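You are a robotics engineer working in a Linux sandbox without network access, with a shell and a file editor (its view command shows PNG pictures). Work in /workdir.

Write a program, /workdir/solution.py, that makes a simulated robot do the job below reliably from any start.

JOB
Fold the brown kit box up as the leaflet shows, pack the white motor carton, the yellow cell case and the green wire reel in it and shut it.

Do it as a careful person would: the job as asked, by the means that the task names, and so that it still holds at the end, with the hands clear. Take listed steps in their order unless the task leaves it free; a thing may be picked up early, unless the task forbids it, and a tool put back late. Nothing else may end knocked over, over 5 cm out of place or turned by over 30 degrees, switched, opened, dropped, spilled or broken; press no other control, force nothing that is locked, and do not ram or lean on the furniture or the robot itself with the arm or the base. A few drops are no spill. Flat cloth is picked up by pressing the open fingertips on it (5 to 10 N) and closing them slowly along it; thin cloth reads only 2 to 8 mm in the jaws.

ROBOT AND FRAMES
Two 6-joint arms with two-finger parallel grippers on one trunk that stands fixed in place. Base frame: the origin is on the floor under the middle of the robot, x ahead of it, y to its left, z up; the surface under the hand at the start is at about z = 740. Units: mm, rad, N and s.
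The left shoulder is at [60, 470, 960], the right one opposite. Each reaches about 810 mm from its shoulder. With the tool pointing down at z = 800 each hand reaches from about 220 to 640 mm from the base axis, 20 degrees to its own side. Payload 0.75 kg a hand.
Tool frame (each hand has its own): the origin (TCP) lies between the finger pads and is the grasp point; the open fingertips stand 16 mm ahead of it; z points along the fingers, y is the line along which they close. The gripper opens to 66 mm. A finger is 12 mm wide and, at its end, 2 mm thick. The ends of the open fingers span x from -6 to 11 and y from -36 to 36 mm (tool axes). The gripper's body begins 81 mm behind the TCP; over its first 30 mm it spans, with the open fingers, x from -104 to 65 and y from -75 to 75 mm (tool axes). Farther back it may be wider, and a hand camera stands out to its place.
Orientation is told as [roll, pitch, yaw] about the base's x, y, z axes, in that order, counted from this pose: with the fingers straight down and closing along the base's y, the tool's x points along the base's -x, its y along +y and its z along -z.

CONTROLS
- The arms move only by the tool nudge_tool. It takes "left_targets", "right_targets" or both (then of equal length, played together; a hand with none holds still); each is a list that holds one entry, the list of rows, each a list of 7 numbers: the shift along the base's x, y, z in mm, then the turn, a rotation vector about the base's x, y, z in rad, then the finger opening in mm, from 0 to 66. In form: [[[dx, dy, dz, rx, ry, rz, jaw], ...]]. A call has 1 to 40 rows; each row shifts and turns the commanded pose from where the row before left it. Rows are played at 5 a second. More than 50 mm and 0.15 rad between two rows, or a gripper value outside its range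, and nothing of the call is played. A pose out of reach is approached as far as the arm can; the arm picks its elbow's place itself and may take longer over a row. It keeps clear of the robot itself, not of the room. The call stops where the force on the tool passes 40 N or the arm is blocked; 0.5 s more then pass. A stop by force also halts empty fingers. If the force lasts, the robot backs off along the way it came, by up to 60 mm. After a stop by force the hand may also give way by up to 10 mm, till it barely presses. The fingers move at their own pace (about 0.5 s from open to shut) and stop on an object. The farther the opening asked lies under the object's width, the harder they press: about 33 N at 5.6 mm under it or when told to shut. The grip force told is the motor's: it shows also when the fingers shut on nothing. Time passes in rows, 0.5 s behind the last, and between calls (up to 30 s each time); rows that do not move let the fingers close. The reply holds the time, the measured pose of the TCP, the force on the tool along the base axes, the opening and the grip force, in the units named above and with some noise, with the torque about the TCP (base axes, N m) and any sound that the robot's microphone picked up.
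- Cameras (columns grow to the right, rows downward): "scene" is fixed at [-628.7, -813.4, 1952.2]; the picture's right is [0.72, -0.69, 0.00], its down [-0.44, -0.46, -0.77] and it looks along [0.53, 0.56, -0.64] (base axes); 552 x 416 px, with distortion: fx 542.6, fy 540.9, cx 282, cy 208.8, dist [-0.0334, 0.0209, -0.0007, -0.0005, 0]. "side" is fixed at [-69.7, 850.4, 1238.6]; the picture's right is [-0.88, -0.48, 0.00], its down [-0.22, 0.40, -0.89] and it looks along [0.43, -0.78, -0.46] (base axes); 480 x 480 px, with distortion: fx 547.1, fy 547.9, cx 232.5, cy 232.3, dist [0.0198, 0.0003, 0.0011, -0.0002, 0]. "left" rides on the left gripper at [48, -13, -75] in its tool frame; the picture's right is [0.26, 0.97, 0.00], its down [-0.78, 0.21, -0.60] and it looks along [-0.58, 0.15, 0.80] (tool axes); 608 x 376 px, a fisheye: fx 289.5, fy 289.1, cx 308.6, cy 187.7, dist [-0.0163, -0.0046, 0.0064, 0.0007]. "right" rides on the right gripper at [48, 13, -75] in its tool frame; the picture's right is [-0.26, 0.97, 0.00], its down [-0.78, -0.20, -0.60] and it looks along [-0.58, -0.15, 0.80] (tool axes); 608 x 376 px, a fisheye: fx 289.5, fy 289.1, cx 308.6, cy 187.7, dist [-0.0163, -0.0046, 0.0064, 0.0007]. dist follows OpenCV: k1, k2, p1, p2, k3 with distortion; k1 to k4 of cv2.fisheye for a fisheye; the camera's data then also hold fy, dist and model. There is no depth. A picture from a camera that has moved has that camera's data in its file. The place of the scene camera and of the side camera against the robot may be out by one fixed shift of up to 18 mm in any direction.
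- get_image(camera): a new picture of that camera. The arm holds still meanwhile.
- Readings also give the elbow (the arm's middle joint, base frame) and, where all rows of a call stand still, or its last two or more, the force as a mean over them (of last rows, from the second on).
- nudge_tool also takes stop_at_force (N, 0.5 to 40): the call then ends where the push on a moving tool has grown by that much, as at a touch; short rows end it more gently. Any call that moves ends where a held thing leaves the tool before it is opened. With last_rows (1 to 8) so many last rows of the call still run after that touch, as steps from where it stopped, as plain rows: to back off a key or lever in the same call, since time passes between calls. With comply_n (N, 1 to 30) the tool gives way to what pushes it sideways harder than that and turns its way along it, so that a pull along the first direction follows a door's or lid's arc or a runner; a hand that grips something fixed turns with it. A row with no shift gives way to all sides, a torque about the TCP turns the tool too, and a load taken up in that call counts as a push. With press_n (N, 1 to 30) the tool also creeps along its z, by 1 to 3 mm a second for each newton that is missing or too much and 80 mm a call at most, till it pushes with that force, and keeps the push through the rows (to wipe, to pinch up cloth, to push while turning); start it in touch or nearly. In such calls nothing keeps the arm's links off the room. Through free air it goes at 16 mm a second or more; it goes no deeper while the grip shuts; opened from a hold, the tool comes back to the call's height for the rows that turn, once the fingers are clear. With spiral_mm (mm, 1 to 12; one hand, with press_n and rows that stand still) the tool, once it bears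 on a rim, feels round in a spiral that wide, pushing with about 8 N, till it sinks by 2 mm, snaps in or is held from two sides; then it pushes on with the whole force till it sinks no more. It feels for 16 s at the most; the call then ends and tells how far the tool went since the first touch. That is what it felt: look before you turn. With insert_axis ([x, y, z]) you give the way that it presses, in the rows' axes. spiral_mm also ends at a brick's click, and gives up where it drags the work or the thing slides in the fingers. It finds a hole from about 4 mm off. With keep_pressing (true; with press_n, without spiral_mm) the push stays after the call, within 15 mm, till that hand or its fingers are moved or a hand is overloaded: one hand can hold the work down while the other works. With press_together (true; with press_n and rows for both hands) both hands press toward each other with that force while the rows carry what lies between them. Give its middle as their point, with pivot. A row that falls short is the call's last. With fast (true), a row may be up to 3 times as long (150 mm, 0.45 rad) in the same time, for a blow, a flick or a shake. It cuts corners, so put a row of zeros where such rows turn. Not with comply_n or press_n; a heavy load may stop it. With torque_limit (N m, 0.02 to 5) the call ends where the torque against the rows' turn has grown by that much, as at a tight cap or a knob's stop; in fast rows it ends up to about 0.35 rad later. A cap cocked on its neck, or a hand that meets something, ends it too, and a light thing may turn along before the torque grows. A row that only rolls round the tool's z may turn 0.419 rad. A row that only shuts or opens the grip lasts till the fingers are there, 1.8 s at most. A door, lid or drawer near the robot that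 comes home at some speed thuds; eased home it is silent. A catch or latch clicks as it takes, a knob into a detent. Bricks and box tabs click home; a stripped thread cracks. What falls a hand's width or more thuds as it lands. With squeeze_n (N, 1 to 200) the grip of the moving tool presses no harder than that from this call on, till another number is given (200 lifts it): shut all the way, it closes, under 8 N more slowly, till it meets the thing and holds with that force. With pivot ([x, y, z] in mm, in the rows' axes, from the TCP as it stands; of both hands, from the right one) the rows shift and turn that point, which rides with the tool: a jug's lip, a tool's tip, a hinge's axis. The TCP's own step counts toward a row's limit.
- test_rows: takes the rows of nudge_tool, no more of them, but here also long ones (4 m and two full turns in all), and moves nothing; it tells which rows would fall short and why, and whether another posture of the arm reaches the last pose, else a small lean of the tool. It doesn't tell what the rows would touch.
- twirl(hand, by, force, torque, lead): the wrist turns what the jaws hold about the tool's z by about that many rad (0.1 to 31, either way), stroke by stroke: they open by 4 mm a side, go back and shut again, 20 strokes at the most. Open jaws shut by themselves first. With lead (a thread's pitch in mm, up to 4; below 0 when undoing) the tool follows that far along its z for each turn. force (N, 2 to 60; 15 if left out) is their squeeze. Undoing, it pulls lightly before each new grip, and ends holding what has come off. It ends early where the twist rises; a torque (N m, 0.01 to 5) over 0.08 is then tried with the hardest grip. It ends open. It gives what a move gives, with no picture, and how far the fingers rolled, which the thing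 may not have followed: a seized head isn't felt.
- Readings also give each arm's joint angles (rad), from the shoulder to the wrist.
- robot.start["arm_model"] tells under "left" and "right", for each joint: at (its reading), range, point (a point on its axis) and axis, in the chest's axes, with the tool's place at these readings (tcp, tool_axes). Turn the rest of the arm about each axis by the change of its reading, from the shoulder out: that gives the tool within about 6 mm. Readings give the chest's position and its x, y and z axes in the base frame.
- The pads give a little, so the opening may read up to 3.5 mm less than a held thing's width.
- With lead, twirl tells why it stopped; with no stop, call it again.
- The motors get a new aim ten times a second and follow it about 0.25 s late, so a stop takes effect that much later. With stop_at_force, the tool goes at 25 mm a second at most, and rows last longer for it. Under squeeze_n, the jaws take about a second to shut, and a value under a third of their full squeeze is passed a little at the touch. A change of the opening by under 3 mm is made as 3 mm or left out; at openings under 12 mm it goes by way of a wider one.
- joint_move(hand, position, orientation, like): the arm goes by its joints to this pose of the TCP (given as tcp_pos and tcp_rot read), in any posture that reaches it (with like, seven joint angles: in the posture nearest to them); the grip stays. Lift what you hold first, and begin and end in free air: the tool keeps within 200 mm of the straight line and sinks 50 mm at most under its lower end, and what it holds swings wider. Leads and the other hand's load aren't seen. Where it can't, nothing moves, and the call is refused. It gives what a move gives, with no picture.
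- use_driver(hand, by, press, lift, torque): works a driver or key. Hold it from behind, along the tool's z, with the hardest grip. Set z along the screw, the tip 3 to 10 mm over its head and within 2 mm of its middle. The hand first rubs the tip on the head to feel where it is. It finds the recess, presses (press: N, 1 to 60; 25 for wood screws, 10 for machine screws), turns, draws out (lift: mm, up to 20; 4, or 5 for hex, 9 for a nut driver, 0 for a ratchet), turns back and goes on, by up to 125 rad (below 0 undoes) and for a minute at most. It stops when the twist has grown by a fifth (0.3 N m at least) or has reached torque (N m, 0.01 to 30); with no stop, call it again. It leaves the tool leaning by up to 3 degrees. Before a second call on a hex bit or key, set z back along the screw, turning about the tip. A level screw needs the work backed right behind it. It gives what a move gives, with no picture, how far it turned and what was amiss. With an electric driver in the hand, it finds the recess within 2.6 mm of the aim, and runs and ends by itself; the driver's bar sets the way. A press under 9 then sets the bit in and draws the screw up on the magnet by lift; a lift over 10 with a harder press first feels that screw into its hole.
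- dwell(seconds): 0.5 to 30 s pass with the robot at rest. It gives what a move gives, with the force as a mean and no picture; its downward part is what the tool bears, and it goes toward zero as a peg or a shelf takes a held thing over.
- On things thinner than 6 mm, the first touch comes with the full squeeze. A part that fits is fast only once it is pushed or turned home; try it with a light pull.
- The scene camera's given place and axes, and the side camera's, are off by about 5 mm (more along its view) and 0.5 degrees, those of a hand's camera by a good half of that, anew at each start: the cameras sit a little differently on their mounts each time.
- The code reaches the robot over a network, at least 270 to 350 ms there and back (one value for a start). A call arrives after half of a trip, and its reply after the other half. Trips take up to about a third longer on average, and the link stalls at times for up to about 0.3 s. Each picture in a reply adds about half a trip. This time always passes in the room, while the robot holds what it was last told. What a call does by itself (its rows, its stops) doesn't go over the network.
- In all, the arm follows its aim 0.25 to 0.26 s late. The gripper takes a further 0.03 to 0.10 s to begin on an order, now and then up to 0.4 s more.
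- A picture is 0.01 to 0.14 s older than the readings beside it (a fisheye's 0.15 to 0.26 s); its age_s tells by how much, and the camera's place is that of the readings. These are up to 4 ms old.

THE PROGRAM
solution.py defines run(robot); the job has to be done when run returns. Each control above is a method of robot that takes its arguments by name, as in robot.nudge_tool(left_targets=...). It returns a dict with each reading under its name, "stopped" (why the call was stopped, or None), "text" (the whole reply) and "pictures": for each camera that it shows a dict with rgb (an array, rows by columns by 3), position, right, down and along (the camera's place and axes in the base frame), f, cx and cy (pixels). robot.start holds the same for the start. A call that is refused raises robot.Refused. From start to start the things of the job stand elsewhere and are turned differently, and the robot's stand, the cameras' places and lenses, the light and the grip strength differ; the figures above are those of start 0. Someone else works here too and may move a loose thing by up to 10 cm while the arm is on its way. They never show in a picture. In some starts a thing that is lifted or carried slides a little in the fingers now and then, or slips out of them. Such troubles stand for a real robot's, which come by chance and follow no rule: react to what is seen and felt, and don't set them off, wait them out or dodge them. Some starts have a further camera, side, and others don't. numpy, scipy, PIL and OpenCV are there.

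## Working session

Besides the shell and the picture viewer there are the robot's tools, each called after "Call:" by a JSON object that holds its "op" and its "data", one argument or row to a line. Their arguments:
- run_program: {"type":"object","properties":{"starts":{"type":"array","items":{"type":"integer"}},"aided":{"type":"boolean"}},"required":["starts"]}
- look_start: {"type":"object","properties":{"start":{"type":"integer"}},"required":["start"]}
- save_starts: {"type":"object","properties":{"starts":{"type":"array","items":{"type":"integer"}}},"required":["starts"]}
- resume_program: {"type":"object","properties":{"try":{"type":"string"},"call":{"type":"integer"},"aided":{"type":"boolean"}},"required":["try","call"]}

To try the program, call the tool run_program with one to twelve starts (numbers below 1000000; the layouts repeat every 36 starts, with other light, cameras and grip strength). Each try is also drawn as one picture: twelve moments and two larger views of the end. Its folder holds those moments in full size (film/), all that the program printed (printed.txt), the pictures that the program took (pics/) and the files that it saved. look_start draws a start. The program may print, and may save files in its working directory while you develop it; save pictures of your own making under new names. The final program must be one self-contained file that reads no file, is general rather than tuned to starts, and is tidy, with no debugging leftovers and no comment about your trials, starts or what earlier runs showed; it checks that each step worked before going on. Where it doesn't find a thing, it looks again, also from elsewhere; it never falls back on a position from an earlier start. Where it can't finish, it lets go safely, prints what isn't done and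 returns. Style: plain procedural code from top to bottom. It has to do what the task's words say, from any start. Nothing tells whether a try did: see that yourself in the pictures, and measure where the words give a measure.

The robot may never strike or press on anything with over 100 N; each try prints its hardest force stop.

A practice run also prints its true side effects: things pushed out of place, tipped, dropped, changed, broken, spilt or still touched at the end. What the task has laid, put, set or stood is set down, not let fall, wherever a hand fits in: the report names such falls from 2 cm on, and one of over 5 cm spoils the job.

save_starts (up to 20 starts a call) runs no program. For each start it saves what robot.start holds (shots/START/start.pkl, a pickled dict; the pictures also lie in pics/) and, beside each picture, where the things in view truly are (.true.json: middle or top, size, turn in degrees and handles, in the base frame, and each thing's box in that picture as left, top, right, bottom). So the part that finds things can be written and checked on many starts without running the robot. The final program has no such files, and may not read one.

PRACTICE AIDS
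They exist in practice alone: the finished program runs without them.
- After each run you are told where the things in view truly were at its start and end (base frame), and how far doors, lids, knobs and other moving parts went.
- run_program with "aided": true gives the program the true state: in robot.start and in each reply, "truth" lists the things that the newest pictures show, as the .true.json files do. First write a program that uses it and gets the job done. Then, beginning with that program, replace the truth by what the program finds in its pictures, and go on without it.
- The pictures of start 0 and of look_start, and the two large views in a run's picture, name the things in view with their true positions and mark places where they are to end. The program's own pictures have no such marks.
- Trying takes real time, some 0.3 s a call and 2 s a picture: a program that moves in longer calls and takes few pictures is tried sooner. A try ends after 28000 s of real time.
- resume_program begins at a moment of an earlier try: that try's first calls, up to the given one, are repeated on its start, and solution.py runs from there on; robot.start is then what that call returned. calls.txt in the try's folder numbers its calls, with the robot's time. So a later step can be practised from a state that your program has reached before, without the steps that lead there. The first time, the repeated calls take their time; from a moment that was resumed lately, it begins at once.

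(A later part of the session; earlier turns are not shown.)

```bash
cd /workdir; cat src/p7_pack.py src/p8_run.py; cat dev/harness.py 2>/dev/null || cat harness.py; cat solution.py; cat dev/l.sh; cat dev/ed.py; cat dev/off.py
```

```text
# ---------------------------------------------------------------- the items

def spot_item(views, name):
    place, score = max((find_item(view, name) for view in views), key=lambda found: found[1])
    if score > 1.5:
        ITEM[name] = place
    return score > 1.5


def search_item(name):
    """Looks over the table for an item from one place after another."""
    for x, y, toward, tilt in ((380, 380, 0, 0), (520, 380, 0, 18), (420, 400, 50, 10), (420, 200, 0, 5), (560, 250, -30, 25)):
        if spot_item(both_pictures({hand: (x, y * SIDE[hand]) for hand in SIDE}, toward, tilt, 360), name):
            return
    raise Trouble(f'the {name} was not found')


def grasp_plan(name, hand, place, goal, headings):
    """The hand's axes at an item and at its goal, with the least lean and twist that the arm takes at both."""
    plans = []
    for tilt in (0, 8, 16, 24, 32):
        for toward in range(-180, 180, 15) if name == 'wire reel' else (place[2], place[2] + 180):
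            for roll in (0, 180):
                for final in headings:
                    ends = (np.r_[place[:2], TABLE + 9], lean(toward, tilt, roll)), (goal, lean(final, tilt, roll))
                    if all(comfortable(hand, tip + [0, 0, rise], axes) for tip, axes in ends for rise in (0, 80)):
                        twists = [inverse(hand, tip - axes @ TIP, axes)[5] for tip, axes in ends]
                        plans.append((tilt + 5 * np.abs(twists).sum(), len(plans), ends[0][1], ends[1][1]))
    if not plans:
        raise Trouble(f'the {name} is out of reach')
    return min(plans)[2:]


def carry(name, goal, headings):
    """Looks at an item from close by, takes it across its width and sets it down with the fingertips at the goal."""
    width = ITEMS[name][1]
    hand = 'left' if ITEM[name][1] > 0 else 'right'
    for _ in range(5):
        here, (grip, final) = np.r_[ITEM[name][:2], TABLE + 9], grasp_plan(name, hand, ITEM[name], goal, headings)
        travel({hand: (*eased(hand, here + [0, 0, 70] - 30 * grip[:, 2], grip), 66), OTHER[hand]: post(OTHER[hand])})
        place, score = find_item(take_picture(hand), name, here[:2], 140)
        if score < 1.3:
            search_item(name)
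            continue
        ITEM[name] = place
        if np.linalg.norm(place[:2] - here[:2]) < 15:
            break
    else:
        raise Trouble(f'the {name} was not seen from close by')
    here, (grip, final) = np.r_[ITEM[name][:2], TABLE + 9], grasp_plan(name, hand, ITEM[name], goal, headings)
    travel({hand: (here + [0, 0, 50], grip, 66)}, TABLE + 59)
    follow({hand: [(here + [0, 0, z], grip, 66) for z in (35, 20, 8, 0, 0)] + [(here, grip, 0)] * 6}, squeeze_n=25)

    def check_hold():
        if not width - 8 < gap(hand) < width + 4:
            ARM[hand]['load'] = None
            raise Trouble(f'the {name} is not in the fingers')

    check_hold()
    ARM[hand]['load'] = here, grip
    follow({hand: [(here + [0, 0, z], grip, 0) for z in (3, 8, 14, 14)]})
    check_hold()
    travel({hand: (goal + [0, 0, 62], final, 0)}, TABLE + 74)
    check_hold()
    follow({hand: [(goal + [0, 0, z], final, 0) for z in (45, 25, 10, 3, 0)] + [(goal, final, 0, (0, 0, -3))] * 2})
    ARM[hand]['load'] = None
    follow({hand: [(goal + [0, 0, z], final, min(66, width + 9)) for z in (0, 0, 0, 12, 35, 60, 90)]}, squeeze_n=200)
    ITEM[name] = np.r_[goal[:2], np.degrees(np.arctan2(final[1, 1], final[0, 1])) + 90]


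def in_the_way(place):
    """Whether an item here would meet the blank on its way to the work place, or a hand that folds it there."""
    def near(box, margin, front_margin):
        x, y, _ = local(np.r_[place[:2], TABLE], box)
        return np.hypot(max(abs(x) - 136, 0), max(y - 354, -196 - front_margin - y, 0)) < 43 + margin

    return near(WORK, 30, 25) or any(near(box, 8, 0) for box in poses_between(BOX, WORK, 8))


def free_spot(name, views):
    """The nearest place out of the way where the pictures show bare table."""
    def bare(spot):
        disc = table_points(spot[0] + np.arange(-56, 57, 8), spot[1] + np.arange(-56, 57, 8))
        disc = disc[np.linalg.norm(disc[..., :2] - spot, axis=-1) < 60]
        own = np.linalg.norm(disc[:, :2] - ITEM[name][:2], axis=1) < 70
        return (own | (np.max([sample(view['brown'], project(view, disc)) for view in views], 0) > 0.5)).all()

    side = np.sign(ITEM[name][1])
    spots = [np.array([x, side * y], float) for x in range(300, 601, 15) for y in range(340, 561, 15)]
    for spot in sorted(spots, key=lambda spot: np.linalg.norm(spot - ITEM[name][:2])):
        apart = min(np.linalg.norm(spot - ITEM[other][:2]) for other in ITEMS if other != name)
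        if apart > 105 and not any(in_the_way(spot + [0, dy]) for dy in (-12, 12)) and bare(spot):
            return spot
    raise Trouble(f'there is no free place for the {name}')


def clear_the_way(views):
    for name in ITEMS:
        if not spot_item(views, name):
            search_item(name)
    for name in ITEMS:
        work(f'moving the {name} aside', lambda: not in_the_way(ITEM[name]),
             lambda attempt: carry(name, np.r_[free_spot(name, views), TABLE + 9], (-30, 0, 30)))


def unpacked():
    """The items that do not lie flat on the box's bottom, clear of its walls."""
    travel({'left': watching('left', world([0, 0, 0]), 0, -6, 330)})
    view, loose = take_picture('left'), []
    for name, (length, width, _) in ITEMS.items():
        place, score = find_item(view, name, world([0, 0, 0])[:2], 110, TABLE + 3)
        if score > 1.3:
            ITEM[name] = place
        c, s = np.abs(heading(place[2] - BOX['yaw']))
        size = np.array([width, width] if name == 'wire reel' else [length * c + width * s, length * s + width * c])
        if score <= 1.3 or (np.abs(local(np.r_[place[:2], TABLE])[:2]) + size / 2 > 76).any():
            loose.append(name)
    return loose


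def pack():
    boxes = sorted(list(ITEMS)[1:], key=lambda name: -ITEM[name][1])
    slots = dict(zip(['wire reel'] + boxes, ((0, 42, 12), (32, -24, 12), (-31, -24, 12))))
    loose = list(ITEMS)
    for _ in range(8):
        try:
            carry(loose[0], world(slots[loose[0]]), (BOX['yaw'] - 90,))
        except Trouble as why:
            print(f'packing the {loose[0]}: {why}')
            let_go()
        look()
        loose = unpacked()
        if not loose:
            return travel({'left': post('left')})
    raise Trouble('not in the box: ' + ', '.join(loose))


# ---------------------------------------------------------------- shutting

def lower_lid():
    """Each hand forks a wing: one fingertip behind the lid carries it over while the other pad folds the wing in."""
    forks = np.array([[0.88, -0.12, 0.46, -20, 0, 38], [0.75, 0.05, 0.65, -28, 0, 32.5],
                      [0.5, 0.25, 0.83, -37, 0, 22.3], [0.5, 0.25, 0.83, -34, 23.4, 13.5]])

    def fork(hand, back, lid, along, x, stage=3, squeeze=0, clear=0, behind=0):
        """The rear fingertip behind the lid; stage tells how far the fork has turned round the lid's edge."""
        s = SIDE[hand]
        wrist, across = np.array([np.interp(stage, range(4), c) for c in forks.T]).reshape(2, 3) * [s, 1, 1]
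        z = -unit(wrist)
        y = -s * unit(across - z * (across @ z))
        return pose(on_lid(back, lid, along, 4 + clear) + [s * x, behind, 0] - across / 2,
                    np.column_stack([np.cross(y, z), y, z]), 43, (-s * squeeze, 0, 0))

    def both(keys):
        follow({hand: [fork(hand, *key) for key in keys] for hand in SIDE}, squeeze_n=200)

    def along(back, lid):
        return 100 - 27 * heading(back + lid - 120)[1]

    back, lid = BOX['back'] - 4, BOX['lid'] - 4
    for hand in SIDE:
        travel({hand: fork(hand, back, lid, 135, 120, 0, 0, 0, 12)}, 900)
    both(between([(back, lid, 135, 120, 0, 0, 0, 12), (back, lid, 135, 70, 0, 0, 0, 12), (46, 18, 130, 70, 0.4, 0, 0, 12),
                  (58, 23, 125, 70, 1, 0, 0, 10), (72, 28, 112, 70, 2, 0, 0, 3), (76, 30, 105, 72, 3, 0, 0, 0),
                  (77, 31, 105, 61, 3, 2, 0, 0), (78, 32, 105, 50, 3, 4, 0, 0)], 4))
    both([(b, l, along(b, l), 50, 3, 4) for b, l in between([(78, 32), (83, 40), (87, 50), (90, 62), (91, 72)], 4)])
    BOX.update({'back': 90, 'lid': 71, 'wing+': 88, 'wing-': 88})
    both([(91, 72, along(91, 72), x, 3, 0, clear)
          for x, clear in ((52, 0), (57, 0), (63, 0), (68, 1), (70, 4), (75, 12), (85, 30), (95, 55))])


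def tuck_flap():
    """With one fingertip on the lid, the other pad steers the flap in behind the front wall; then it presses shut."""
    def at(lid, outside=0, clear=0, force=0):
        _, y, z = on_lid(90, lid, 173)
        z += 4.8 + clear - (64.5 - outside) / np.tan(np.radians(lid))
        return pose([42, y + 31.5 - outside, z], lean(180, 42), 66, (0, 0, -force))

    lid = min(BOX['lid'], 73)
    travel({'left': at(lid, 22, 35)}, 900)
    follow({'left': [at(lid, *key) for key in between([(22, 35), (20, 3), (5, 3), (-3, 2)], 3)]
            + [at(angle, -3, 0, 2) for angle in (73, 73, 74, 75, 76, 77, 78, 79, 80, 80)]
            + [at(angle, outside, 0, 3) for angle, outside in ((82, 0), (84, 3), (86, 4), (88, 4), (90, 4))]
            + [at(90, 4, 0, force) for force in (5, 7, 7, 7)]})
    BOX['lid'] = 89
    lift('left', 70)


# ---------------------------------------------------------------- the job

def let_go():
    """Puts back what a hand carries, opens the fingers a little and lifts both hands clear."""
    for hand in SIDE:
        load, ARM[hand]['load'] = ARM[hand]['load'], None
        try:
            if load:
                travel({hand: (*load, 0)}, TABLE + 74)
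            if aim(hand)[0][2] < TABLE + 220:
                lift(hand, 70, min(66, gap(hand) + 12))
        except Trouble as why:
            print(f'letting go with the {real(hand)} hand: {why}')


def work(what, done, step, changed=(), tries=3):
    """Does a step, with a fresh look after each go, until the pictures show that it has worked."""
    for attempt in range(tries):
        if done():
            return
        try:
            step(attempt)
        except Trouble as why:
            print(f'{what}: {why}')
            let_go()
        look(*changed)
    if not done():
        raise Trouble(f'{what} did not work')


def place_blank():
    work('sliding the box into place', lambda: lies_at(WORK, 12, 4), drag_blank)


def start_flap(name):
    def step(attempt):
        place_blank()
        prise_up(name, attempt)

    work(f'starting the {name} panel', lambda: BOX[name] > (8 if name == 'inner' else 17), step, [name], 6)


def fold_flap(name, angle, least):
    start_flap(name)
    place_blank()
    work(f'folding the {name} panel', lambda: BOX[name] > least,
         lambda attempt: push_over(name, overbend(angle + 3 * attempt)), [name])


def fold_tray():
    for name in ('side+', 'side-'):
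        start_flap(name)
    for name in ('side+', 'side-'):
        fold_flap(name, 89, 84)
    for name in ('front ear+', 'front ear-', 'back ear+', 'back ear-'):
        work(f'folding the {name} panel', lambda: BOX[name] > 78, lambda attempt: fold_ear(name, 155 + 4 * attempt), [name])
    start_flap('inner')
    work('rolling the front wall', lambda: BOX['front'] > 80 and BOX['top'] + BOX['inner'] > 165, roll_front, ['front'])


def crease_lid():
    for name in ('wing+', 'wing-'):
        start_flap(name)
    for name in ('wing+', 'wing-'):
        fold_flap(name, 53, 44)
    fold_flap('flap', 91, 84)
    place_blank()
    work('raising the lid', lambda: BOX['back'] > 28, raise_lid, ['back', 'lid'])
    work('turning the tray', lambda: lies_at(TRAY, 12, 5), turn_tray)


def shut():
    work('lowering the lid', lambda: BOX['back'] > 80 and BOX['lid'] > 60, lambda attempt: lower_lid(), ['lid'])
    work('tucking the flap in', lambda: BOX['lid'] > 86, lambda attempt: tuck_flap(), ['lid'])


def run(robot):
    LINK.update(robot=robot, reply=robot.start, heard='')
    take_over(1)
    try:
        clear_the_way(calibrate())
        place_blank()
        fold_tray()
        crease_lid()
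        pack()
        shut()
        print('The box is folded, packed and shut.')
    except Trouble as why:
        let_go()
        print(f'Not done: {why}.')
"""dev wrapper round the final program: logging, truth, resume. MODE: 'truth' replaces what look() finds."""
import sys,pickle,glob,copy,time,traceback; sys.path.insert(0,'/workdir/dev')
import numpy as np, cv2, off, boxm
F=off.load(); H=dict(n=0,rec=[],true=None,items={},pics=0); T0=time.time()
NAMES={'wire reel':'green wire reel','motor carton':'white motor carton','cell case':'yellow cell case'}
OLD={n:n.replace('front ear','fear').replace('back ear','bear') for n in list(F.PANELS)[1:]}
def log(*a):
    with open('log.txt','a') as f: print(*a,file=f)
def f1(v,n=1): return '['+' '.join(f'{a:.{n}f}' for a in v)+']'
def state(): return copy.deepcopy(dict(ARM={h:{k:v for k,v in a.items() if k!='brightest'} for h,a in F.ARM.items()},BOX=F.BOX,ITEM=F.ITEM,mirror=F.LINK['mirror'],true=H['true'],items=H['items']))
def true_box():
    b=H['true']; m=F.LINK['mirror']
    if not b: return None
    sw=lambda n:n if m>0 or n[-1] not in'+-' else n[:-1]+('-' if n[-1]=='+' else '+')
    return dict(x=b['x'],y=b['y']*m,yaw=np.degrees(b['yaw']) if m>0 else 180-np.degrees(b['yaw']),**{n:np.degrees(b.get(OLD[sw(n)],0)) for n in OLD})
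def true_item(n):
    t=H['items'].get(n); m=F.LINK['mirror']; return t and np.array([t['centre'][0],t['centre'][1]*m,t['yaw']*m,t['centre'][2],t['tilt']])
def take_truth(r):
    if 'truth' in r:
        T={t['name']:t for t in r['truth']}; H['true']=boxm.box_from_truth(T,H['true']); H['T']=T
        H['items'].update({n:T[m] for n,m in NAMES.items() if m in T})
def where():
    f=[x for x in traceback.extract_stack() if x.filename.endswith('final.py') and x.name not in('follow','travel','lift','work','take_picture','both_pictures','<lambda>','<listcomp>','both')]
    return (f[-1].name+':'+str(f[-1].lineno)) if f else '-'
class Proxy:
    def __init__(s,robot): s.r=robot; s.start=robot.start; s.Refused=robot.Refused
    def nudge_tool(s,**kw):
        try: r=s.r.nudge_tool(**kw)
        except s.Refused as e: H['n']+=1; log(H['n'],where(),'REFUSED',str(e)[:200]); raise
        H['n']+=1; F.LINK['reply']=r; out=[]; tb=true_box() if 0 else F.BOX; B=F.turn('z',tb.get('yaw',0))
        for h in F.SIDE:
            if F.real(h)+'_targets' in kw:
                p,R=F.tip_pose(h,F.joints(h)); a,Ra=F.aim(h); f=np.array(r[F.real(h)+'_force'])*[1,F.LINK['mirror'],1]
                out.append(f"{h[0]} {f1(F.local(p) if F.BOX else p)} d{f1((p-a)@B)} r{f1(np.degrees(F.rotvec(R@Ra.T))@B)} F{f1(f@B,0)} g{F.gap(h)}")
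        extra=[l for l in r['text'].split('\n') if l and not l.startswith(('t:','left_','right_','chest','left joints','right joints','stop'))]
        free=any(x.name=='travel' for x in traceback.extract_stack()[-4:])
        log(H['n'],('go ' if free else '')+where(),' | '.join(out),(r['stopped'] or '')[:90],extra or '')
        H['rec'].append(dict(kind='move',n=H['n'],free=free,at=where(),r={k:v for k,v in r.items() if k not in('pictures','truth')},hands=[h for h in F.SIDE if F.real(h)+'_targets' in kw],st=state())); return r
    def dwell(s,**kw): H['n']+=1; return s.r.dwell(**kw)
    def get_image(s,camera):
        r=s.r.get_image(camera=camera); H['n']+=1; take_truth(r); p=dict(r['pictures'][camera]); p['rgb']=cv2.imencode('.png',p['rgb'])[1]
        H['rec'].append(dict(kind='pic',n=H['n'],cam=camera,at=where(),pic=p,st=state(),box=true_box(),items={n:true_item(n) for n in NAMES})); return r
def angles(b,t=None): return ' '.join(f"{OLD[n]}={b[n]:.0f}"+(f"/{t[n]:.0f}" if t else '') for n in OLD if abs(b[n])>3 or t and abs(t[n])>3)
def checkpoint():
    H['rec'].append(dict(kind='mark',n=H['n'],st=state(),bright={h:F.ARM[h]['brightest'] for h in F.SIDE} if not any(x['kind']=='mark' for x in H['rec']) else None,r={k:v for k,v in F.LINK['reply'].items() if k not in('pictures','truth')}))
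def install(mode):
    look0,cal0,solve0,find0=F.look,F.calibrate,F.solve_calibration,F.find_item
    def look(*c):
        before=dict(F.BOX); v=look0(*c); t=true_box(); b=F.BOX
        H['rec'].append(dict(kind='look',n=H['n'],before=before,after=dict(b),changed=c,true=t))
        if t:
            log(H['n'],'LOOK',c,f1([t['x'],t['y'],t['yaw']%360]),'err',f1([b['x']-t['x'],b['y']-t['y'],F.wrapped(b['yaw']-t['yaw'])]),angles(b,t))
            if 'truth' in mode: b.update(t)
        else: log(H['n'],'LOOK',c,f1([b['x'],b['y'],b['yaw']%360]),angles(b))
        checkpoint(); return v
    def solve(views):
        r=solve0(views); t=true_box(); b=F.BOX
        log(H['n'],'CAL',len(views),' '.join(f'{h[0]}{m:.1f}' for h,m in r),'err',t and f1([b['x']-t['x'],b['y']-t['y'],F.wrapped(b['yaw']-t['yaw'])]))
        for h in F.SIDE: c=F.ARM[h]['calibration']; log('   ',h,f1(c[:6]*1000),f1(c[6:9]),f1(c[9:]*1000))
        return r
    def find(view,name,*a):
        p,s=find0(view,name,*a); t=true_item(name)
        if a: log(H['n'],'ITEM',name,f1(p),f'{s:.2f}','true',t is not None and f1(t))
        return p,s
    F.look,F.solve_calibration,F.find_item=look,solve,find
def go(robot,mode='',run=None,then=None):
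    """run: folder number to resume from (at the robot's current call); then: what to do instead of F.run"""
    install(mode); P=Proxy(robot); take_truth(robot.start)
    try:
        if robot.start['t']>0 and run:
            rec=pickle.load(open(glob.glob(f"/workdir/runs/{run[0]}_start{__import__(chr(111)+chr(115)).getcwd().split(chr(116))[-1]}/rec.pkl")[0],'rb')); marks=[x for x in rec if x['kind']=='mark']; x=[x for x in marks if x['n']==run[1]][-1]; st=x['st']
            F.LINK.update(robot=P,reply=x['r'],heard='',mirror=st['mirror']); F.ARM.update(st['ARM']); F.BOX.update(st['BOX']); F.ITEM.update(st['ITEM']); H.update(n=run[1],true=st['true'],items=st['items'])
            for h in F.SIDE: F.ARM[h]['brightest']=marks[0]['bright'][h]
            checkpoint(); then()
        elif then: F.LINK.update(robot=P,reply=robot.start,heard=''); F.take_over(1); then()
        else: F.run(P)
    except F.Trouble as e: log('TROUBLE',e); print('trouble',e)
    except Exception: log(traceback.format_exc()); raise
    finally: log('wall',round(time.time()-T0),'t',F.LINK['reply']['t']); pickle.dump(H['rec'],open('rec.pkl','wb'))
import sys; sys.path.insert(0,'/workdir/dev')
import harness; from harness import F, log
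import numpy as np
def run(robot):
    def drag(tilt,roll,jaw,force,d,toward=100):
        B=F.BOX; spots={'left':(0,-35),'right':(0,210)}; a=np.array([B['x'],B['y']])
        fin=lambda h,z,f=0:F.pose([*spots[h],z],F.lean(toward*F.SIDE[h],tilt,roll*F.SIDE[h]),jaw,(0,0,-f))
        for h in F.SIDE: F.travel({h:fin(h,25)})
        F.follow({h:[fin(h,*k) for k in((14,),(7,),(4,3),(4,force),(4,force))] for h in F.SIDE},squeeze_n=200); P={h:[] for h in F.SIDE}
        for p in F.poses_between(dict(B),dict(x=B['x']+d[0],y=B['y']+d[1],yaw=B['yaw']),8):
            B.update(p)
            for h in F.SIDE: P[h].append(fin(h,4,force))
        F.follow(P); F.follow({h:[fin(h,z) for z in(4,12,40,70)] for h in F.SIDE}); B.update(x=a[0]+d[0]/2,y=a[1]+d[1]/2); F.look(); log('RES',tilt,roll,jaw,force,d,(np.array([B['x'],B['y']])-a).round(1))
    def then():
        for k in((0,90,0,4,(-20,0)),(0,90,40,4,(20,0)),(12,0,0,4,(-20,0)),(12,0,30,4,(20,0)),(10,90,0,3,(-20,0)),(10,90,0,7,(20,0)),(25,180,0,4,(-20,0))):
            try: drag(*k)
            except F.Trouble as e: log('RES',k,e); F.let_go(); F.look()
    harness.go(robot,'truth',run=('056',56),then=then)
# log of a run without free moves: sh dev/l.sh RUN|- [regex] [lo hi]
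python - "$@" <<'P'
import sys,glob,re
d=sorted(glob.glob('/workdir/runs/*'))[-1] if sys.argv[1]=='-' else glob.glob("/workdir/runs/*"+sys.argv[1].replace("/","_start")+("" if "/" in sys.argv[1] else "_*"))[0]
pat=sys.argv[2] if len(sys.argv)>2 else '.'; lo=int(sys.argv[3]) if len(sys.argv)>3 else 0; hi=int(sys.argv[4]) if len(sys.argv)>4 else 99999; print('==',d[14:])
for l in open(d+'/log.txt'):
    w=l.split()
    if not w or not re.search(pat,l) or (w[0].isdigit() and (not lo<=int(w[0])<=hi or (w[1]=='go' and 'go' not in pat and 'stopped' not in l and 'REFUSED' not in l))): continue
    print(re.sub(r'\.0\b','',l.rstrip()).replace('the force on the tool passed its limit','force')[:230])
P
import glob
def sub(old,new,count=1):
    hits=[f for f in sorted(glob.glob('/workdir/src/p*.py')) if old in open(f).read()]
    assert len(hits)==1,(len(hits),old[:70]); s=open(hits[0]).read(); assert count==0 or s.count(old)==count,(s.count(old),old[:70]); open(hits[0],'w').write(s.replace(old,new))
def func(name,new):
    import re
    for f in sorted(glob.glob('/workdir/src/p*.py')):
        s=open(f).read(); m=re.search(r'^def '+name+r'\(.*?(?=^\S|\Z)',s[:],re.S|re.M)
        if m:
            a=s.index('def '+name+'(') if s.startswith('def '+name+'(') else s.index('\ndef '+name+'(')+1; r=re.search(r'\n(?=\S)',s[a:]); b=a+r.end() if r else len(s)
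            tail='\n\n\n' if r else '\n\n'
            open(f,'w').write(s[:a]+(new.strip('\n')+tail if new.strip() else '')+s[b:]); return
    raise KeyError(name)
"""offline helpers: loads the parts of the final program as module F"""
import sys,types,glob,pickle,os,time; sys.path.insert(0,'/workdir/dev')
import numpy as np, cv2, cam
np.set_printoptions(precision=2,suppress=True,linewidth=170)
def source(): return ''.join(open(f).read() for f in sorted(glob.glob('/workdir/src/p*.py')))
def load():
    open('/workdir/final.py','w').write(source()); F=types.ModuleType('final'); exec(compile(source(),'/workdir/final.py','exec'),F.__dict__); return F
def overlay(F,view,rgb,box,k=2):
    im=cv2.resize(rgb[:,:,::-1],None,fx=k,fy=k,interpolation=cv2.INTER_CUBIC); s=F.edge_search(view,box,1.5)
    for p,m in zip(s['pixels'],s['match'].max(1)): cv2.circle(im,tuple(np.int32(((p+.5)*k-.5)*8)),10,(0,255,0) if m>.6 else (0,0,255),-1,cv2.LINE_AA,3)
    return im[::-1,::-1].copy()
def sheet(ims,c,path='/workdir/m.png'):
    ims=list(ims)+[0*ims[0]]*(-len(ims)%c); cv2.imwrite(path,np.vstack([np.hstack(ims[i:i+c]) for i in range(0,len(ims),c)]))
```

```bash
cd /workdir; sh dev/l.sh 57/8 . | head -60; sh dev/l.sh 56/14 'CAL|left|right|drag|LOOK' | head -50
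```

```text
== 057_start8
59 - l [0.1 -35.6 4.2] d[0.1 -0.6 0.2] r[-0.1 -0 -0.3] F[-1 0 12] g0 | r [1.7 210.5 3.3] d[1.7 0.5 -0.7] r[0.2 0 0] F[3 3 11] g0
60 - l [-2.7 -38 4.3] d[-2.7 -3 0.3] r[-0.2 0.1 0.2] F[-11 6 -1] g0 | r [-1.6 211.2 3.9] d[-1.6 1.2 -0.1] r[0 0.1 -0.6] F[-9 -8 -1] g0
61 - l [-0.8 -35 72.7] d[-0.8 -0 2.7] r[-0 0.3 0.2] F[1 -1 -5] g0 | r [0.6 209.3 69.9] d[0.6 -0.7 -0.1] r[0 0.2 -0.4] F[1 1 -5] g0
64 LOOK () [430.2 72.6 174] err [-0.6 0.5 0.2]
RES 0 90 0 4 (-20, 0) [-10.4   0.5]
67 - l [-0.3 -36.2 3.6] d[-0.3 -1.2 -0.4] r[0.1 0.1 -0.1] F[5 -5 10] g40 | r [-0.1 211.4 3.8] d[-0.1 1.4 -0.2] r[-0.1 0.1 0.2] F[-1 -1 15] g39.4
68 - l [1.6 -33 3.8] d[1.6 2 -0.2] r[0 -0.4 -0.1] F[9 -6 7] g39.8 | r [1.9 209.3 3.7] d[1.9 -0.7 -0.3] r[0.1 -0.2 -0.1] F[10 8 7] g39.8
69 - l [-1 -35.1 72.1] d[-1 -0.1 2.1] r[0.2 0 0.1] F[2 -1 -5] g40 | r [-1.2 210 68.4] d[-1.2 0 -1.6] r[-0.1 0.1 -0.2] F[2 1 -4] g40
72 LOOK () [447.8 72.9 174.1] err [-0.9 0 0.2]
RES 0 90 40 4 (20, 0) [17.6  0.2]
75 - l [0.4 -35.7 5.1] d[0.4 -0.7 1.1] r[-0.3 -0.2 -0] F[3 -3 12] g0 | r [0.7 210.7 3.9] d[0.7 0.7 -0.1] r[0.1 0.1 0.1] F[-3 0 16] g0
76 - l [-2.7 -36.8 5.2] d[-2.7 -1.8 1.2] r[-0 0.1 0.4] F[-9 4 -1] g0 | r [-3.5 211.3 5.2] d[-3.5 1.3 1.2] r[-0 0.1 -0.4] F[-9 -6 -2] g0
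77 - l [-1.7 -34.6 71.2] d[-1.7 0.4 1.2] r[-0 0.1 0.6] F[2 -2 -4] g0 | r [-1.3 209.6 71.1] d[-1.3 -0.4 1.1] r[-0.2 0.5 -0.3] F[1 1 -5] g0
80 LOOK () [437 72.4 174] err [-0.4 0 0.1]
RES 12 0 0 4 (-20, 0) [-10.8  -0.5]
83 - l [0.8 -36.3 5.4] d[0.8 -1.3 1.4] r[-0.2 0.1 0.2] F[5 -4 12] g29.6 | r [0.6 210.6 4.4] d[0.6 0.6 0.4] r[0.2 -0.2 -0.2] F[0 2 12] g30
84 - l [0.7 -33 5.8] d[0.7 2 1.8] r[-0.1 -0.1 -0.3] F[11 -5 9] g29.6 | r [1.6 208.7 4.3] d[1.6 -1.3 0.3] r[0 -0.5 -0.3] F[10 7 8] g29.6
85 - l [-1.6 -34 71] d[-1.6 1 1] r[-0.1 0.3 0.1] F[2 -0 -4] g30 | r [-1.2 208.7 70.8] d[-1.2 -1.3 0.8] r[-0.2 0.1 -0.2] F[1 1 -4] g30
88 LOOK () [453.3 72 173.9] err [-0.8 0.4 0.1]
RES 12 0 30 4 (20, 0) [16.3 -0.4]
91 - l [1.1 -36.1 4.3] d[1.1 -1.1 0.3] r[-0 -0.2 -0.2] F[2 -3 12] g0 | r [1.4 210.9 3.4] d[1.4 0.9 -0.6] r[0.1 -0.1 0.2] F[-0 1 13] g0
92 - l [-2.1 -37.2 4.6] d[-2.1 -2.2 0.6] r[0 0.4 0.1] F[-10 5 -3] g0 | r [-1.5 211.4 3.7] d[-1.5 1.4 -0.3] r[-0.2 0.2 -0.2] F[-8 -6 -3] g0
93 - l [-1.5 -34.1 72.3] d[-1.5 0.9 2.3] r[0.5 0.4 0.1] F[1 -1 -4] g0 | r [-0.4 209.5 71.1] d[-0.4 -0.5 1.1] r[-0.1 0.2 -0.1] F[0 0 -5] g0
96 LOOK () [443.7 71.9 173.4] err [-0.8 0.3 0.2]
RES 10 90 0 3 (-20, 0) [-9.6 -0.1]
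99 - l [0.4 -35.6 3.6] d[0.4 -0.6 -0.4] r[-0.2 -0 0] F[6 -3 14] g0 | r [1.1 211.3 3] d[1.1 1.3 -1] r[0.2 -0.3 0.2] F[1 2 18] g0
100 - l [1.9 -35 4] d[1.9 -0 -0] r[-0.4 -0.4 0] F[14 -7 13] g0 | r [2.9 210.2 2.9] d[2.9 0.2 -1.1] r[0.3 -0.5 0.2] F[12 9 15] g0
101 - l [-1.3 -34.6 70.6] d[-1.3 0.4 0.6] r[-0.3 0.1 0.5] F[1 -0 -4] g0 | r [-1.6 210.8 72.3] d[-1.6 0.8 2.3] r[-0.1 0.2 -0.4] F[2 2 -5] g0
104 LOOK () [462.4 72.4 173.5] err [-0.8 0.4 0.2]
RES 10 90 0 7 (20, 0) [18.7  0.5]
107 - l [-0.9 -34.2 7] d[-0.9 0.8 3] r[0.3 0.1 -0.2] F[9 -6 13] g0 | r [1.3 209.6 4.7] d[1.3 -0.4 0.7] r[0 -0.1 0.6] F[6 7 13] g0
108 - l [-3 -36.6 7.1] d[-3 -1.6 3.1] r[0.4 0.4 -0.1] F[-10 3 -2] g0 | r [-2.4 211.2 5.8] d[-2.4 1.2 1.8] r[-0.2 0.2 0] F[-9 -5 -1] g0
109 - l [-0.9 -33.8 73.3] d[-0.9 1.2 3.3] r[0.4 0 0.2] F[1 -1 -5] g0 | r [1.7 211 72] d[1.7 1 2] r[0 -0.1 -0] F[0 1 -5] g0
112 LOOK () [451.2 72.2 173.4] err [-0.8 0.4 0.2]
RES 25 180 0 4 (-20, 0) [-11.2  -0.1]
wall 107 t 299.5
== 056_start14
45 CAL 23 l1.4 r1.9 r1.8 l1.4 l1.4 l0.6 l1.6 l1.3 l0.9 l2.2 l2.1 l1.7 l1.1 r1.1 r0.3 r0.6 r0.6 r0.4 r1 r1 r1.3 r0.5 err [-8.3 -1.5 -0.2]
    left [4.2 -9 4.1 0.9 34.9 -29] [0.9 1.7 6.7] [1 0.8 -0.1]
    right [3.3 -3.1 5.3 -14.9 32.9 72.2] [3.1 -1.2 -0] [1.4 -3.4 1]
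45 CAL 23 l1.5 r1.9 r1.8 l1.4 l1.4 l0.7 l1.7 l1.4 l0.8 l2.3 l2 l1.5 l2.1 l1.2 r1.1 r0.3 r0.6 r0.6 r0.4 r1 r1 r1.3 r0.4 err [-8.2 -1.6 -0.2]
    left [4.8 -8.7 3.9 0.8 34.3 -28.3] [0.6 1.7 6.4] [0.4 1.7 -0.1]
    right [2.9 -3.2 5.5 -14.9 32.8 72] [3.1 -1.2 -0] [1.4 -3.4 1]
56 LOOK () [397.8 -17.9 173.4] err [-8 -1.3 -0.3]
62 go carry:1061 l [-70.4 -431.5 71.6] d[-1.2 -0.9 0.6] r[-0.2 0.2 -0] F[-3 0 1] g0 stopped in row 9 (left hand): the held thing left the tool; the commanded pose is now the
67 LOOK () [397.8 -17.9 173.4] err [-8 -1.1 -0.3]
83 LOOK () [397.8 -17.9 173.4] err [-7.7 -1.4 -0.3]
86 drag_blank:769 l [2.4 -36.4 5.2] d[2.4 -1.4 2.2] r[0.1 0.1 -0.2] F[5 -6 19] g0 | r [5.6 213.1 2.5] d[5.6 3.1 -0.5] r[0 -0.9 1] F[7 8 18] g0
87 drag_blank:776 l [12.6 61.2 9] d[12.6 96.2 -61] r[1 0.9 -6.3] F[6 -9 1] g0 | r [42 306.1 3] d[42 96.1 -67] r[-0 -1 -5.8] F[-6 -5 4] g0 stopped in row 3 (right hand): force at 40 N (the reading
92 LOOK () [401.9 -13.9 173.9] err [0.8 102.3 0.6]
95 drag_blank:769 l [-0.1 -36.6 5] d[-0.1 -1.6 2] r[0.1 0.1 0.1] F[3 -5 20] g0 | r [2.8 211.4 3.1] d[2.8 1.4 0.1] r[0.2 -0.3 0.5] F[6 7 18] g0
96 drag_blank:776 l [-0.5 -34.2 71.2] d[-0.5 0.8 1.2] r[0.5 0.3 0.1] F[1 -0 -4] g0 | r [-0.8 210.7 70.5] d[-0.8 0.7 0.5] r[-0.2 -0.1 -0.3] F[1 0 -4] g0
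99 LOOK () [418 -16.6 177.7] err [0.1 101.1 -1.3]
```

```bash
cd /workdir; ls runs/056_start8 runs/056_start8/film | head -40; cat dev/ctl.py | head -120
```

```text
runs/056_start8:
calls.txt
film
film.png
log.txt
pics
printed.txt
rec.pkl
solution.py

runs/056_start8/film:
00_0s.png
01_14s.png
02_27s.png
03_47s.png
04_63s.png
05_80s.png
06_126s.png
07_140s.png
08_157s.png
09_178s.png
10_200s.png
11_212s.png
from boxm import *
G={}; T0=time.time()
BAND=np.array([3,23,9,1.5,5,3.5])/1000; SAG=np.array([0,3.1,1.0,10,6,5])/1000
STIFF=np.array([130,200,600,36,100,25.])
FIRM=.8
TIP=np.array([3.,0,16])
CAL={14:{'left':[-8.4,12.1,-21.6,1.4,40.9,-37.4],'right':[-5.6,14.6,-22.1,-20.5,41.1,63.6]}}
def log(*a):
    with open('log.txt','a') as f: print(*a,file=f)
def f1(v,n=1): return '['+' '.join(f'{a:.{n}f}' for a in v)+']'
def init(robot,cal=None):
    r=robot.start; G.update(robot=robot,r=r,rec=[],n=0,box={})
    for h in SGN:
        p,R=pose(r,h); q=qof(r,h); cmd=(p+[0,0,8.4],R@Rot.from_rotvec([-.017*SGN[h],-.015,0]).as_matrix())
        G[h]=dict(cmd=cmd,q=q,e=q-ik(h,*cmd,like=q),mid=np.zeros(6),jaw=float(np.clip(r[h+'_finger_gap'],0,66)),off=np.array(cal[h])/1000 if cal else np.zeros(6),way=np.zeros(6),push=np.zeros(6))
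    if 'truth' in r: G['box']=box_from_truth({t['name']:t for t in r['truth']})
def save(): log('wall',round(time.time()-T0)); pickle.dump(G['rec'],open('rec.pkl','wb'))
def qread(h):
    q0=qof(G['r'],h); q=ik(h,*pose(G['r'],h),like=q0); return q0 if q is None or abs(q0[4])<.15 else q
def tip(h,q=None):
    p,R=fk(h,(qread(h) if q is None else q)+G[h]['off']); return p+R@TIP,R
def aim(h): return tip(h,G[h]['q'])
def inbox(p): b=G['box']; return Rz(b['yaw']).T@(p-[b['x'],b['y'],740])
def W(p): b=G['box']; return Rz(b['yaw'])@np.asarray(p,float)+[b['x'],b['y'],740]
def WR(R): return Rz(G['box']['yaw'])@R
def follow(paths,tag='',free=False,**kw):
    """paths: {hand:[(tip,R,jaw[,push]),...]} true poses; push: force (N) to exert, optionally at a point of the tool"""
    n=max(len(v) for v in paths.values()); rows={}
    for h,v in paths.items():
        A=G[h]; rows[h]=[]
        for row in (v+[v[-1]]*n)[:n]:
            p,R,j=row[:3]; push=np.asarray(row[3],float) if len(row)>3 else np.zeros(3)
            q=ik(h,p-R@TIP,R,like=A['q']+A['off'])
            if q is None: raise RuntimeError(f'{tag}: {h} cannot reach {p}')
            if ((q-A['off']<QLO+.01)|(q-A['off']>QHI-.03)).any(): raise RuntimeError(f'{tag}: {h} joint limit {q} at {p}')
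            q=q-A['off']; at=R@(row[4] if len(row)>4 else TIP)/1000; J=jac(h,q+A['off']); wrench=lambda f:J.T@np.r_[f,np.cross(at,f)]
            dq=q-A['q']+.25*wrench(push-A.get('f',0))/STIFF; A['f']=push
            w=np.clip(np.abs(dq)/.0015,0,1); A['way']=(1-w)*A['way']+w*np.sign(dq); A['q']=q
            if push[2]<-9: push=push+[0,0,FIRM*min(0,A['way'][1])*STIFF[1]*BAND[1]/np.hypot(*(p-shoulder(h))[:2])*1000]
            tau=wrench(push)
            qc=q-(A['mid']+SAG*grav(h,q)-BAND*A['way'])+tau/STIFF; pc,Rc=fk(h,qc); p0,Ra=A['cmd']
            d=pc-p0; d*=min(1,49/(np.linalg.norm(d)+1e-9)); w=Rot.from_matrix(Rc@Ra.T).as_rotvec(); w*=min(1,.148/(np.linalg.norm(w)+1e-9))
            rows[h].append([*map(float,d),*map(float,w),float(j)]); A['cmd']=(p0+d,Rot.from_rotvec(w).as_matrix()@Ra); A['jaw']=j; A['last']=row
    before={h:qread(h) for h in paths}
    for k in range(0,n,40):
        r=G['r']=G['robot'].nudge_tool(**{h+'_targets':[v[k:k+40]] for h,v in rows.items()},**kw); G['n']+=1
        if 'out of reach' in r['text']: r['stopped']='short'
        if r['stopped']: break
    out=[]
    for h in paths:
        A=G[h]; q=qread(h); p,R=tip(h); a,Ra=aim(h); B=Rz(G['box'].get('yaw',0)).T; A['err']=q-A['q']
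        if free and not r['stopped'] and A.pop('lost',0): A['cmd']=(A['cmd'][0]+p-a,R@Ra.T@A['cmd'][1])
        elif free and not r['stopped']: A['mid']=A['mid']+.8*np.clip(A['err'],-.008,.008)*(np.abs(A['way'])>.9)*(np.abs(q-before[h])>.001)
        out.append(f"{h[0]} {f1(inbox(p))} d{f1(B@(p-a))} r{f1(np.degrees(B@Rot.from_matrix(R@Ra.T).as_rotvec()))} F{f1(B@r[h+'_force'],0)} g{r[h+'_finger_gap']}")
    if r['stopped']:
        for h in SGN: A=G[h]; q=qread(h); A['cmd']=fk(h,q-A['mid']-SAG*grav(h,q)); A['q']=q; A['lost']=True
    extra=[l for l in r['text'].split('\n') if l and not l.startswith(('t:','left_','right_','chest','left joints','right joints','stop'))]
    log(G['n'],tag,' | '.join(out),(r['stopped'] or '')[:70],extra or '')
    G['rec'].append(dict(kind='move',tag=tag,r={k:v for k,v in r.items() if k not in('pictures','truth')},st={h:dict(G[h]) for h in SGN},n=G['n']))
    if r['stopped'] and 'left the tool' in r['stopped']:
        done=k+int(r['stopped'].split('row ')[1].split()[0])
        return follow({**{h:[G[h]['last']] for h in SGN if 'last' in G[h]},**{h:v[done:] or v[-1:] for h,v in paths.items()}},tag+'+',**kw)
    if r['stopped']: raise RuntimeError(r['stopped'][:60])
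    return r
def line(a,b,jaw,step=30,rstep=0.1,n=None,push=(0,0,0)):
    d=np.asarray(b[0],float)-a[0]; w=Rot.from_matrix(b[1]@a[1].T).as_rotvec()
    n=n or max(1,int(np.ceil(max(np.linalg.norm(d)/step,np.linalg.norm(w)/rstep))))
    return [(a[0]+d*i/n,Rot.from_rotvec(w*i/n).as_matrix()@a[1],jaw,push) for i in range(1,n+1)]
def go(h,p=None,R=None,jaw=None,tag='',step=30,hold=1,push=(0,0,0),free=False,**kw):
    a=aim(h); p=a[0] if p is None else np.array(p,float); R=a[1] if R is None else R
    jaw=G[h]['jaw'] if jaw is None else jaw; v=line(a,(p,R),jaw,step,push=push)
    return follow({h:v+v[-1:]*hold},tag,free,**kw)
def snap(c,tag=''):
    q=G['robot'].get_image(camera=c); G['n']+=1; p=q['pictures'][c]
    T={t['name']:t for t in q.get('truth',[])}
    G['rec'].append(dict(kind='pic',tag=tag,cam=c,pic=dict(p),truth=T,r={k:v for k,v in G['r'].items() if k not in('pictures','truth')},n=G['n'],st={h:dict(G[h]) for h in SGN}))
    if T:
        b=T.get('brown kit box',{}); G['seen']=box_from_truth(T,G.get('seen') or G['box'])
        log(G['n'],'PIC',c,tag,b.get('centre'),b.get('yaw'),b.get('tilt'),' '.join(f"{k}={T['brown kit box '+v]['now']}" for k,v in TN.items() if abs(T.get('brown kit box '+v,{}).get('now',0))>0.9))
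    return p,T
def sync():
    if type(G['robot']).__name__!='Mock': G['box']=dict(G['seen'])
def raw(moves,tag='',**kw):
    """moves: {hand:[(shift in box frame,jaw[,rotvec in box frame]),...]} plain rows, no compensation"""
    B=Rz(G['box']['yaw']); rows={}
    for h,v in moves.items():
        A=G[h]; rows[h]=[]
        for m in v:
            d=B@np.asarray(m[0],float); w=B@np.asarray(m[2] if len(m)>2 else (0,0,0),float); rows[h].append([*map(float,d),*map(float,w),float(m[1])]); A['jaw']=m[1]
            T=Rot.from_rotvec(w).as_matrix(); A['cmd']=(A['cmd'][0]+d,T@A['cmd'][1]); p,R=fk(h,A['q']); A['q']=ik(h,p+d,T@R,like=A['q'])
    r=G['r']=G['robot'].nudge_tool(**{h+'_targets':[v] for h,v in rows.items()},**kw); G['n']+=1; out=[]
    for h in moves:
        A=G[h]; p,R=tip(h); a,Ra=aim(h)
        if r['stopped']: A['cmd']=pose(r,h); A['q']=qread(h)
        out.append(f"{h[0]} {f1(inbox(p))} d{f1(B.T@(p-a))} r{f1(np.degrees(B.T@Rot.from_matrix(R@Ra.T).as_rotvec()))} F{f1(B.T@r[h+'_force'],0)} g{r[h+'_finger_gap']}/{r[h+'_gripper_force']}")
    extra=[l for l in r['text'].split('\n') if not l.startswith(('t:','left_','right_','chest','left joints','right joints','stop'))]
    log(G['n'],tag,' | '.join(out),r['stopped'] or '',extra or '')
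    G['rec'].append(dict(kind='move',tag=tag,r={k:v for k,v in r.items() if k not in('pictures','truth')},st={h:dict(G[h]) for h in SGN},n=G['n']))
    return r

def resume(robot,run,n):
    import glob
    rec=pickle.load(open(glob.glob(f'/workdir/runs/{run}*/rec.pkl')[0],'rb')); x=[x for x in rec if x['n']==n][-1]
    G.update(robot=robot,r=x['r'],rec=[],n=n,**{h:dict(x['st'][h]) for h in SGN}); G['box']={}
    for y in rec:
        if y['n']<=n and y['kind']=='pic' and y['truth']: G['box']=box_from_truth(y['truth'],G['box'])
    G['seen']=dict(G['box']); G['rec']=[y for y in rec if y['n']<=n and y['kind']=='pic'][-1:]
def wait(s): G['robot'].dwell(seconds=s); G['n']+=1
def gap(h): return float(np.clip(G['r'][h+'_finger_gap'],0,66))
def look(tag='',c='scene',**expect):
    snap(c,tag); sync()
    if type(G['robot']).__name__=='Mock': G['box'].update({k:D(v) for k,v in expect.items()})
```

View /workdir/runs/057_start8/film.png

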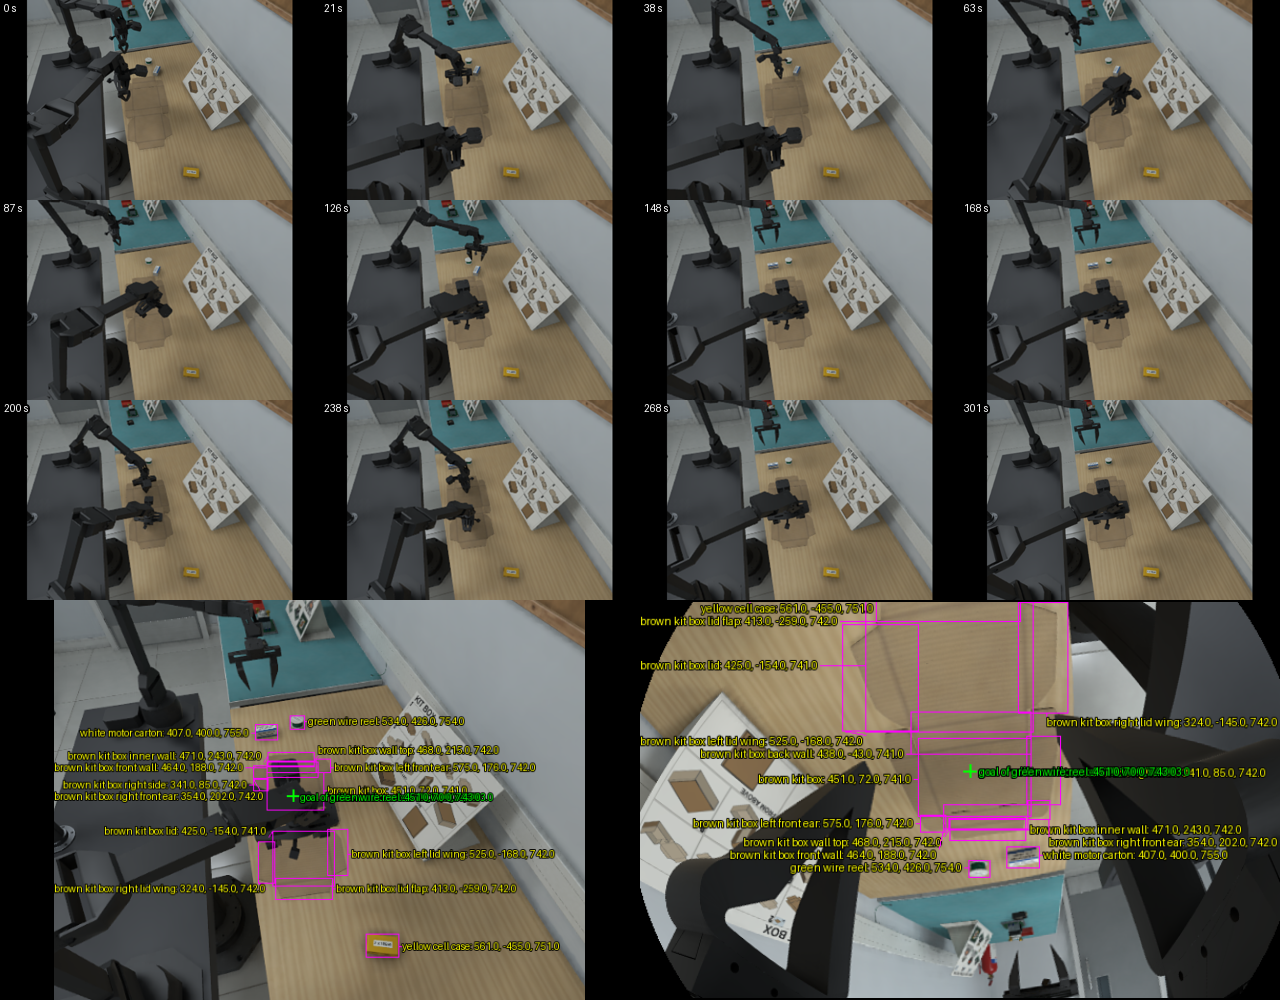

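```bash
cd /workdir; sh dev/l.sh 56/8 'CAL|left|right|drag|LOOK' | head -30; grep -n "def drag" -A22 dev/prim.py
```

```text
== 056_start8
45 CAL 23 l1.1 r1.3 r2.1 l0.8 l1.4 l0.8 l1.3 l1.6 l1 l1.7 l2 l1.1 l2.1 l3.6 r2.1 r0.4 r0.6 r0.6 r0.3 r0.9 r0.7 r0.8 err [-0.9 1.3 0.1]
    left [30 3.6 -9.6 -76.6 17.7 46.1] [-3.1 -0.5 7] [-4.8 3.5 -0.2]
    right [20.9 -0.2 0.7 -45.3 -12.5 52.4] [-0.5 1.3 2.4] [0.3 -3.1 0.2]
45 CAL 23 l1.1 r1.3 r2.1 l0.8 l1.3 l0.8 l1.3 l1.6 l1 l1.7 l2 l1.1 l2.1 l3.6 r2.1 r0.5 r0.7 r0.6 r0.4 r0.9 r0.6 r0.7 err [-0.9 1.4 0.1]
    left [30 3.6 -9.6 -76.6 17.7 46] [-3.1 -0.5 6.9] [-4.7 3.4 -0.2]
    right [21 -0 0.6 -45.4 -12.5 52.5] [-0.6 1.3 2.3] [0.3 -2.9 0.2]
56 LOOK () [441 72 174.1] err [-0.3 0.2 0.1]
59 drag_blank:769 l [0.4 -35.2 4.9] d[0.4 -0.2 1.9] r[0 0.1 -0.1] F[5 -4 15] g0 | r [0.4 211.2 3.4] d[0.4 1.2 0.4] r[0.1 0 0] F[2 2 20] g0
60 drag_blank:776 l [-1.5 -34.4 72.7] d[-1.5 0.6 2.7] r[-0 0.5 0.3] F[1 -2 -4] g0 | r [1.2 210.2 68] d[1.2 0.2 -2] r[0.2 0 -0.1] F[2 1 -5] g0
63 LOOK () [432.6 79.1 175.5] err [-0.8 0.2 0.2]
66 drag_blank:769 l [0.5 -35.1 3.8] d[0.5 -0.1 0.8] r[-0 0.2 0] F[0 -1 21] g0 | r [0 210.8 3.6] d[0 0.8 0.6] r[0 0 0.2] F[-0 1 17] g0
67 drag_blank:776 l [-1 -35.1 68.8] d[-1 -0.1 -1.2] r[-0.1 0.5 0.2] F[2 -1 -5] g0 | r [-2.5 209.9 71] d[-2.5 -0.1 1] r[-0.1 0.5 -0.1] F[1 1 -6] g0
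70 LOOK () [425.3 81.3 176.7] err [-0.6 -0 0.2]
73 drag_blank:769 l [1.4 -36.4 3.8] d[1.4 -1.4 0.8] r[-0.2 -0.1 -0.3] F[3 -3 19] g0 | r [0.4 211.1 3.8] d[0.4 1.1 0.8] r[0.1 0.1 0.1] F[3 3 19] g0
74 drag_blank:776 l [-0.7 -35.5 71.2] d[-0.7 -0.5 1.2] r[0.1 0.3 0.3] F[1 -1 -4] g0 | r [-0.7 209.9 70.4] d[-0.7 -0.1 0.4] r[-0.1 0.3 -0.5] F[2 1 -5] g0
77 LOOK () [424.9 81.8 176.7] err [-0.5 0.2 0.1]
28:def drag(x,y,yaw):
29-    b=G['box']; P={'left':((0,-110),lean(D(100),D(10),D(90))),'right':((0,200),lean(D(-100),D(10),D(-90)))}
30-    at=lambda h,z,f=0:(W([*P[h][0],z]),WR(P[h][1]),0,(0,0,-f))
31-    for h in P: travel(h,*at(h,25)[:3])
32-    follow({h:[at(h,z) for z in(14,7)]+[at(h,3,f) for f in(3,7,7)] for h in P},'press'); v={h:[] for h in P}; a=np.array([b['x'],b['y'],b['yaw']]); d=np.array([x,y,yaw])-a; d[2]=(d[2]+np.pi)%(2*np.pi)-np.pi
33-    for k in np.r_[np.linspace(0,1,11)[1:],1]:
34-        b['x'],b['y'],b['yaw']=a+k*d
35-        for h in P: v[h].append(at(h,3,7))
36-    follow(v,'drag'); follow({h:[at(h,z) for z in(3,12,40,70)] for h in P},'up')
37-def park(h): travel(h,np.array([330,-SGN[h]*380,900.]),lean(SGN[h]*D(45),0),66)
38-def cs(a): return np.array([np.cos(D(a)),np.sin(D(a))])
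39-def start_flap(name,bias=0,peek=False):
40-    h,hinge,out,L,az=FLAPS[name]; B=Rz(D(out)); H=np.array([*hinge,1.5]); base=lean(D(az),D(8 if name=='side-' else 5)); d={'inner':3,'top':6}.get(name,8)
41-    def row(x,z,g,phi,jaw,push=0):
42-        """inner fingertip at x,z; fingers g apart"""
43-        T=B@Ry(-D(phi+bias)); R=T@base
44-        return (W(H+B@[x,0,z]+T@[g/2,0,0]),WR(R),jaw,(0,0,-push),TIP-R.T@T@[g/2,0,0])
45-    def inner():
46-        p=B.T@(inbox(tip(h)[0])-H); c=B.T@WR(np.eye(3)).T@tip(h)[1][:,1]; return (p-np.sign(c[0])*c*gap(h)/2)[[0,2]]
47-    def slipped():
48-        follow({h:[(aim(h)[0]+[0,0,z],aim(h)[1],G[h]['jaw']) for z in(6,20,45)]},'slip'); look(name+' slipped'); return False
49-    g=L+d+2; x0=-d-5; travel(h,*row(x0+6,14,g,-5,min(66,g+6))[:3]); fake(g-2)
50-    follow({h:[row(x0+6,z,g,-5,min(66,g+6)) for z in(9,6,4)]+[row(x0+x,3.2,g,-5,j,2) for x,j in((6,g+6),(4,g+3),(2,g),(0,g),(0,g))]},'butt',squeeze_n=200)
```

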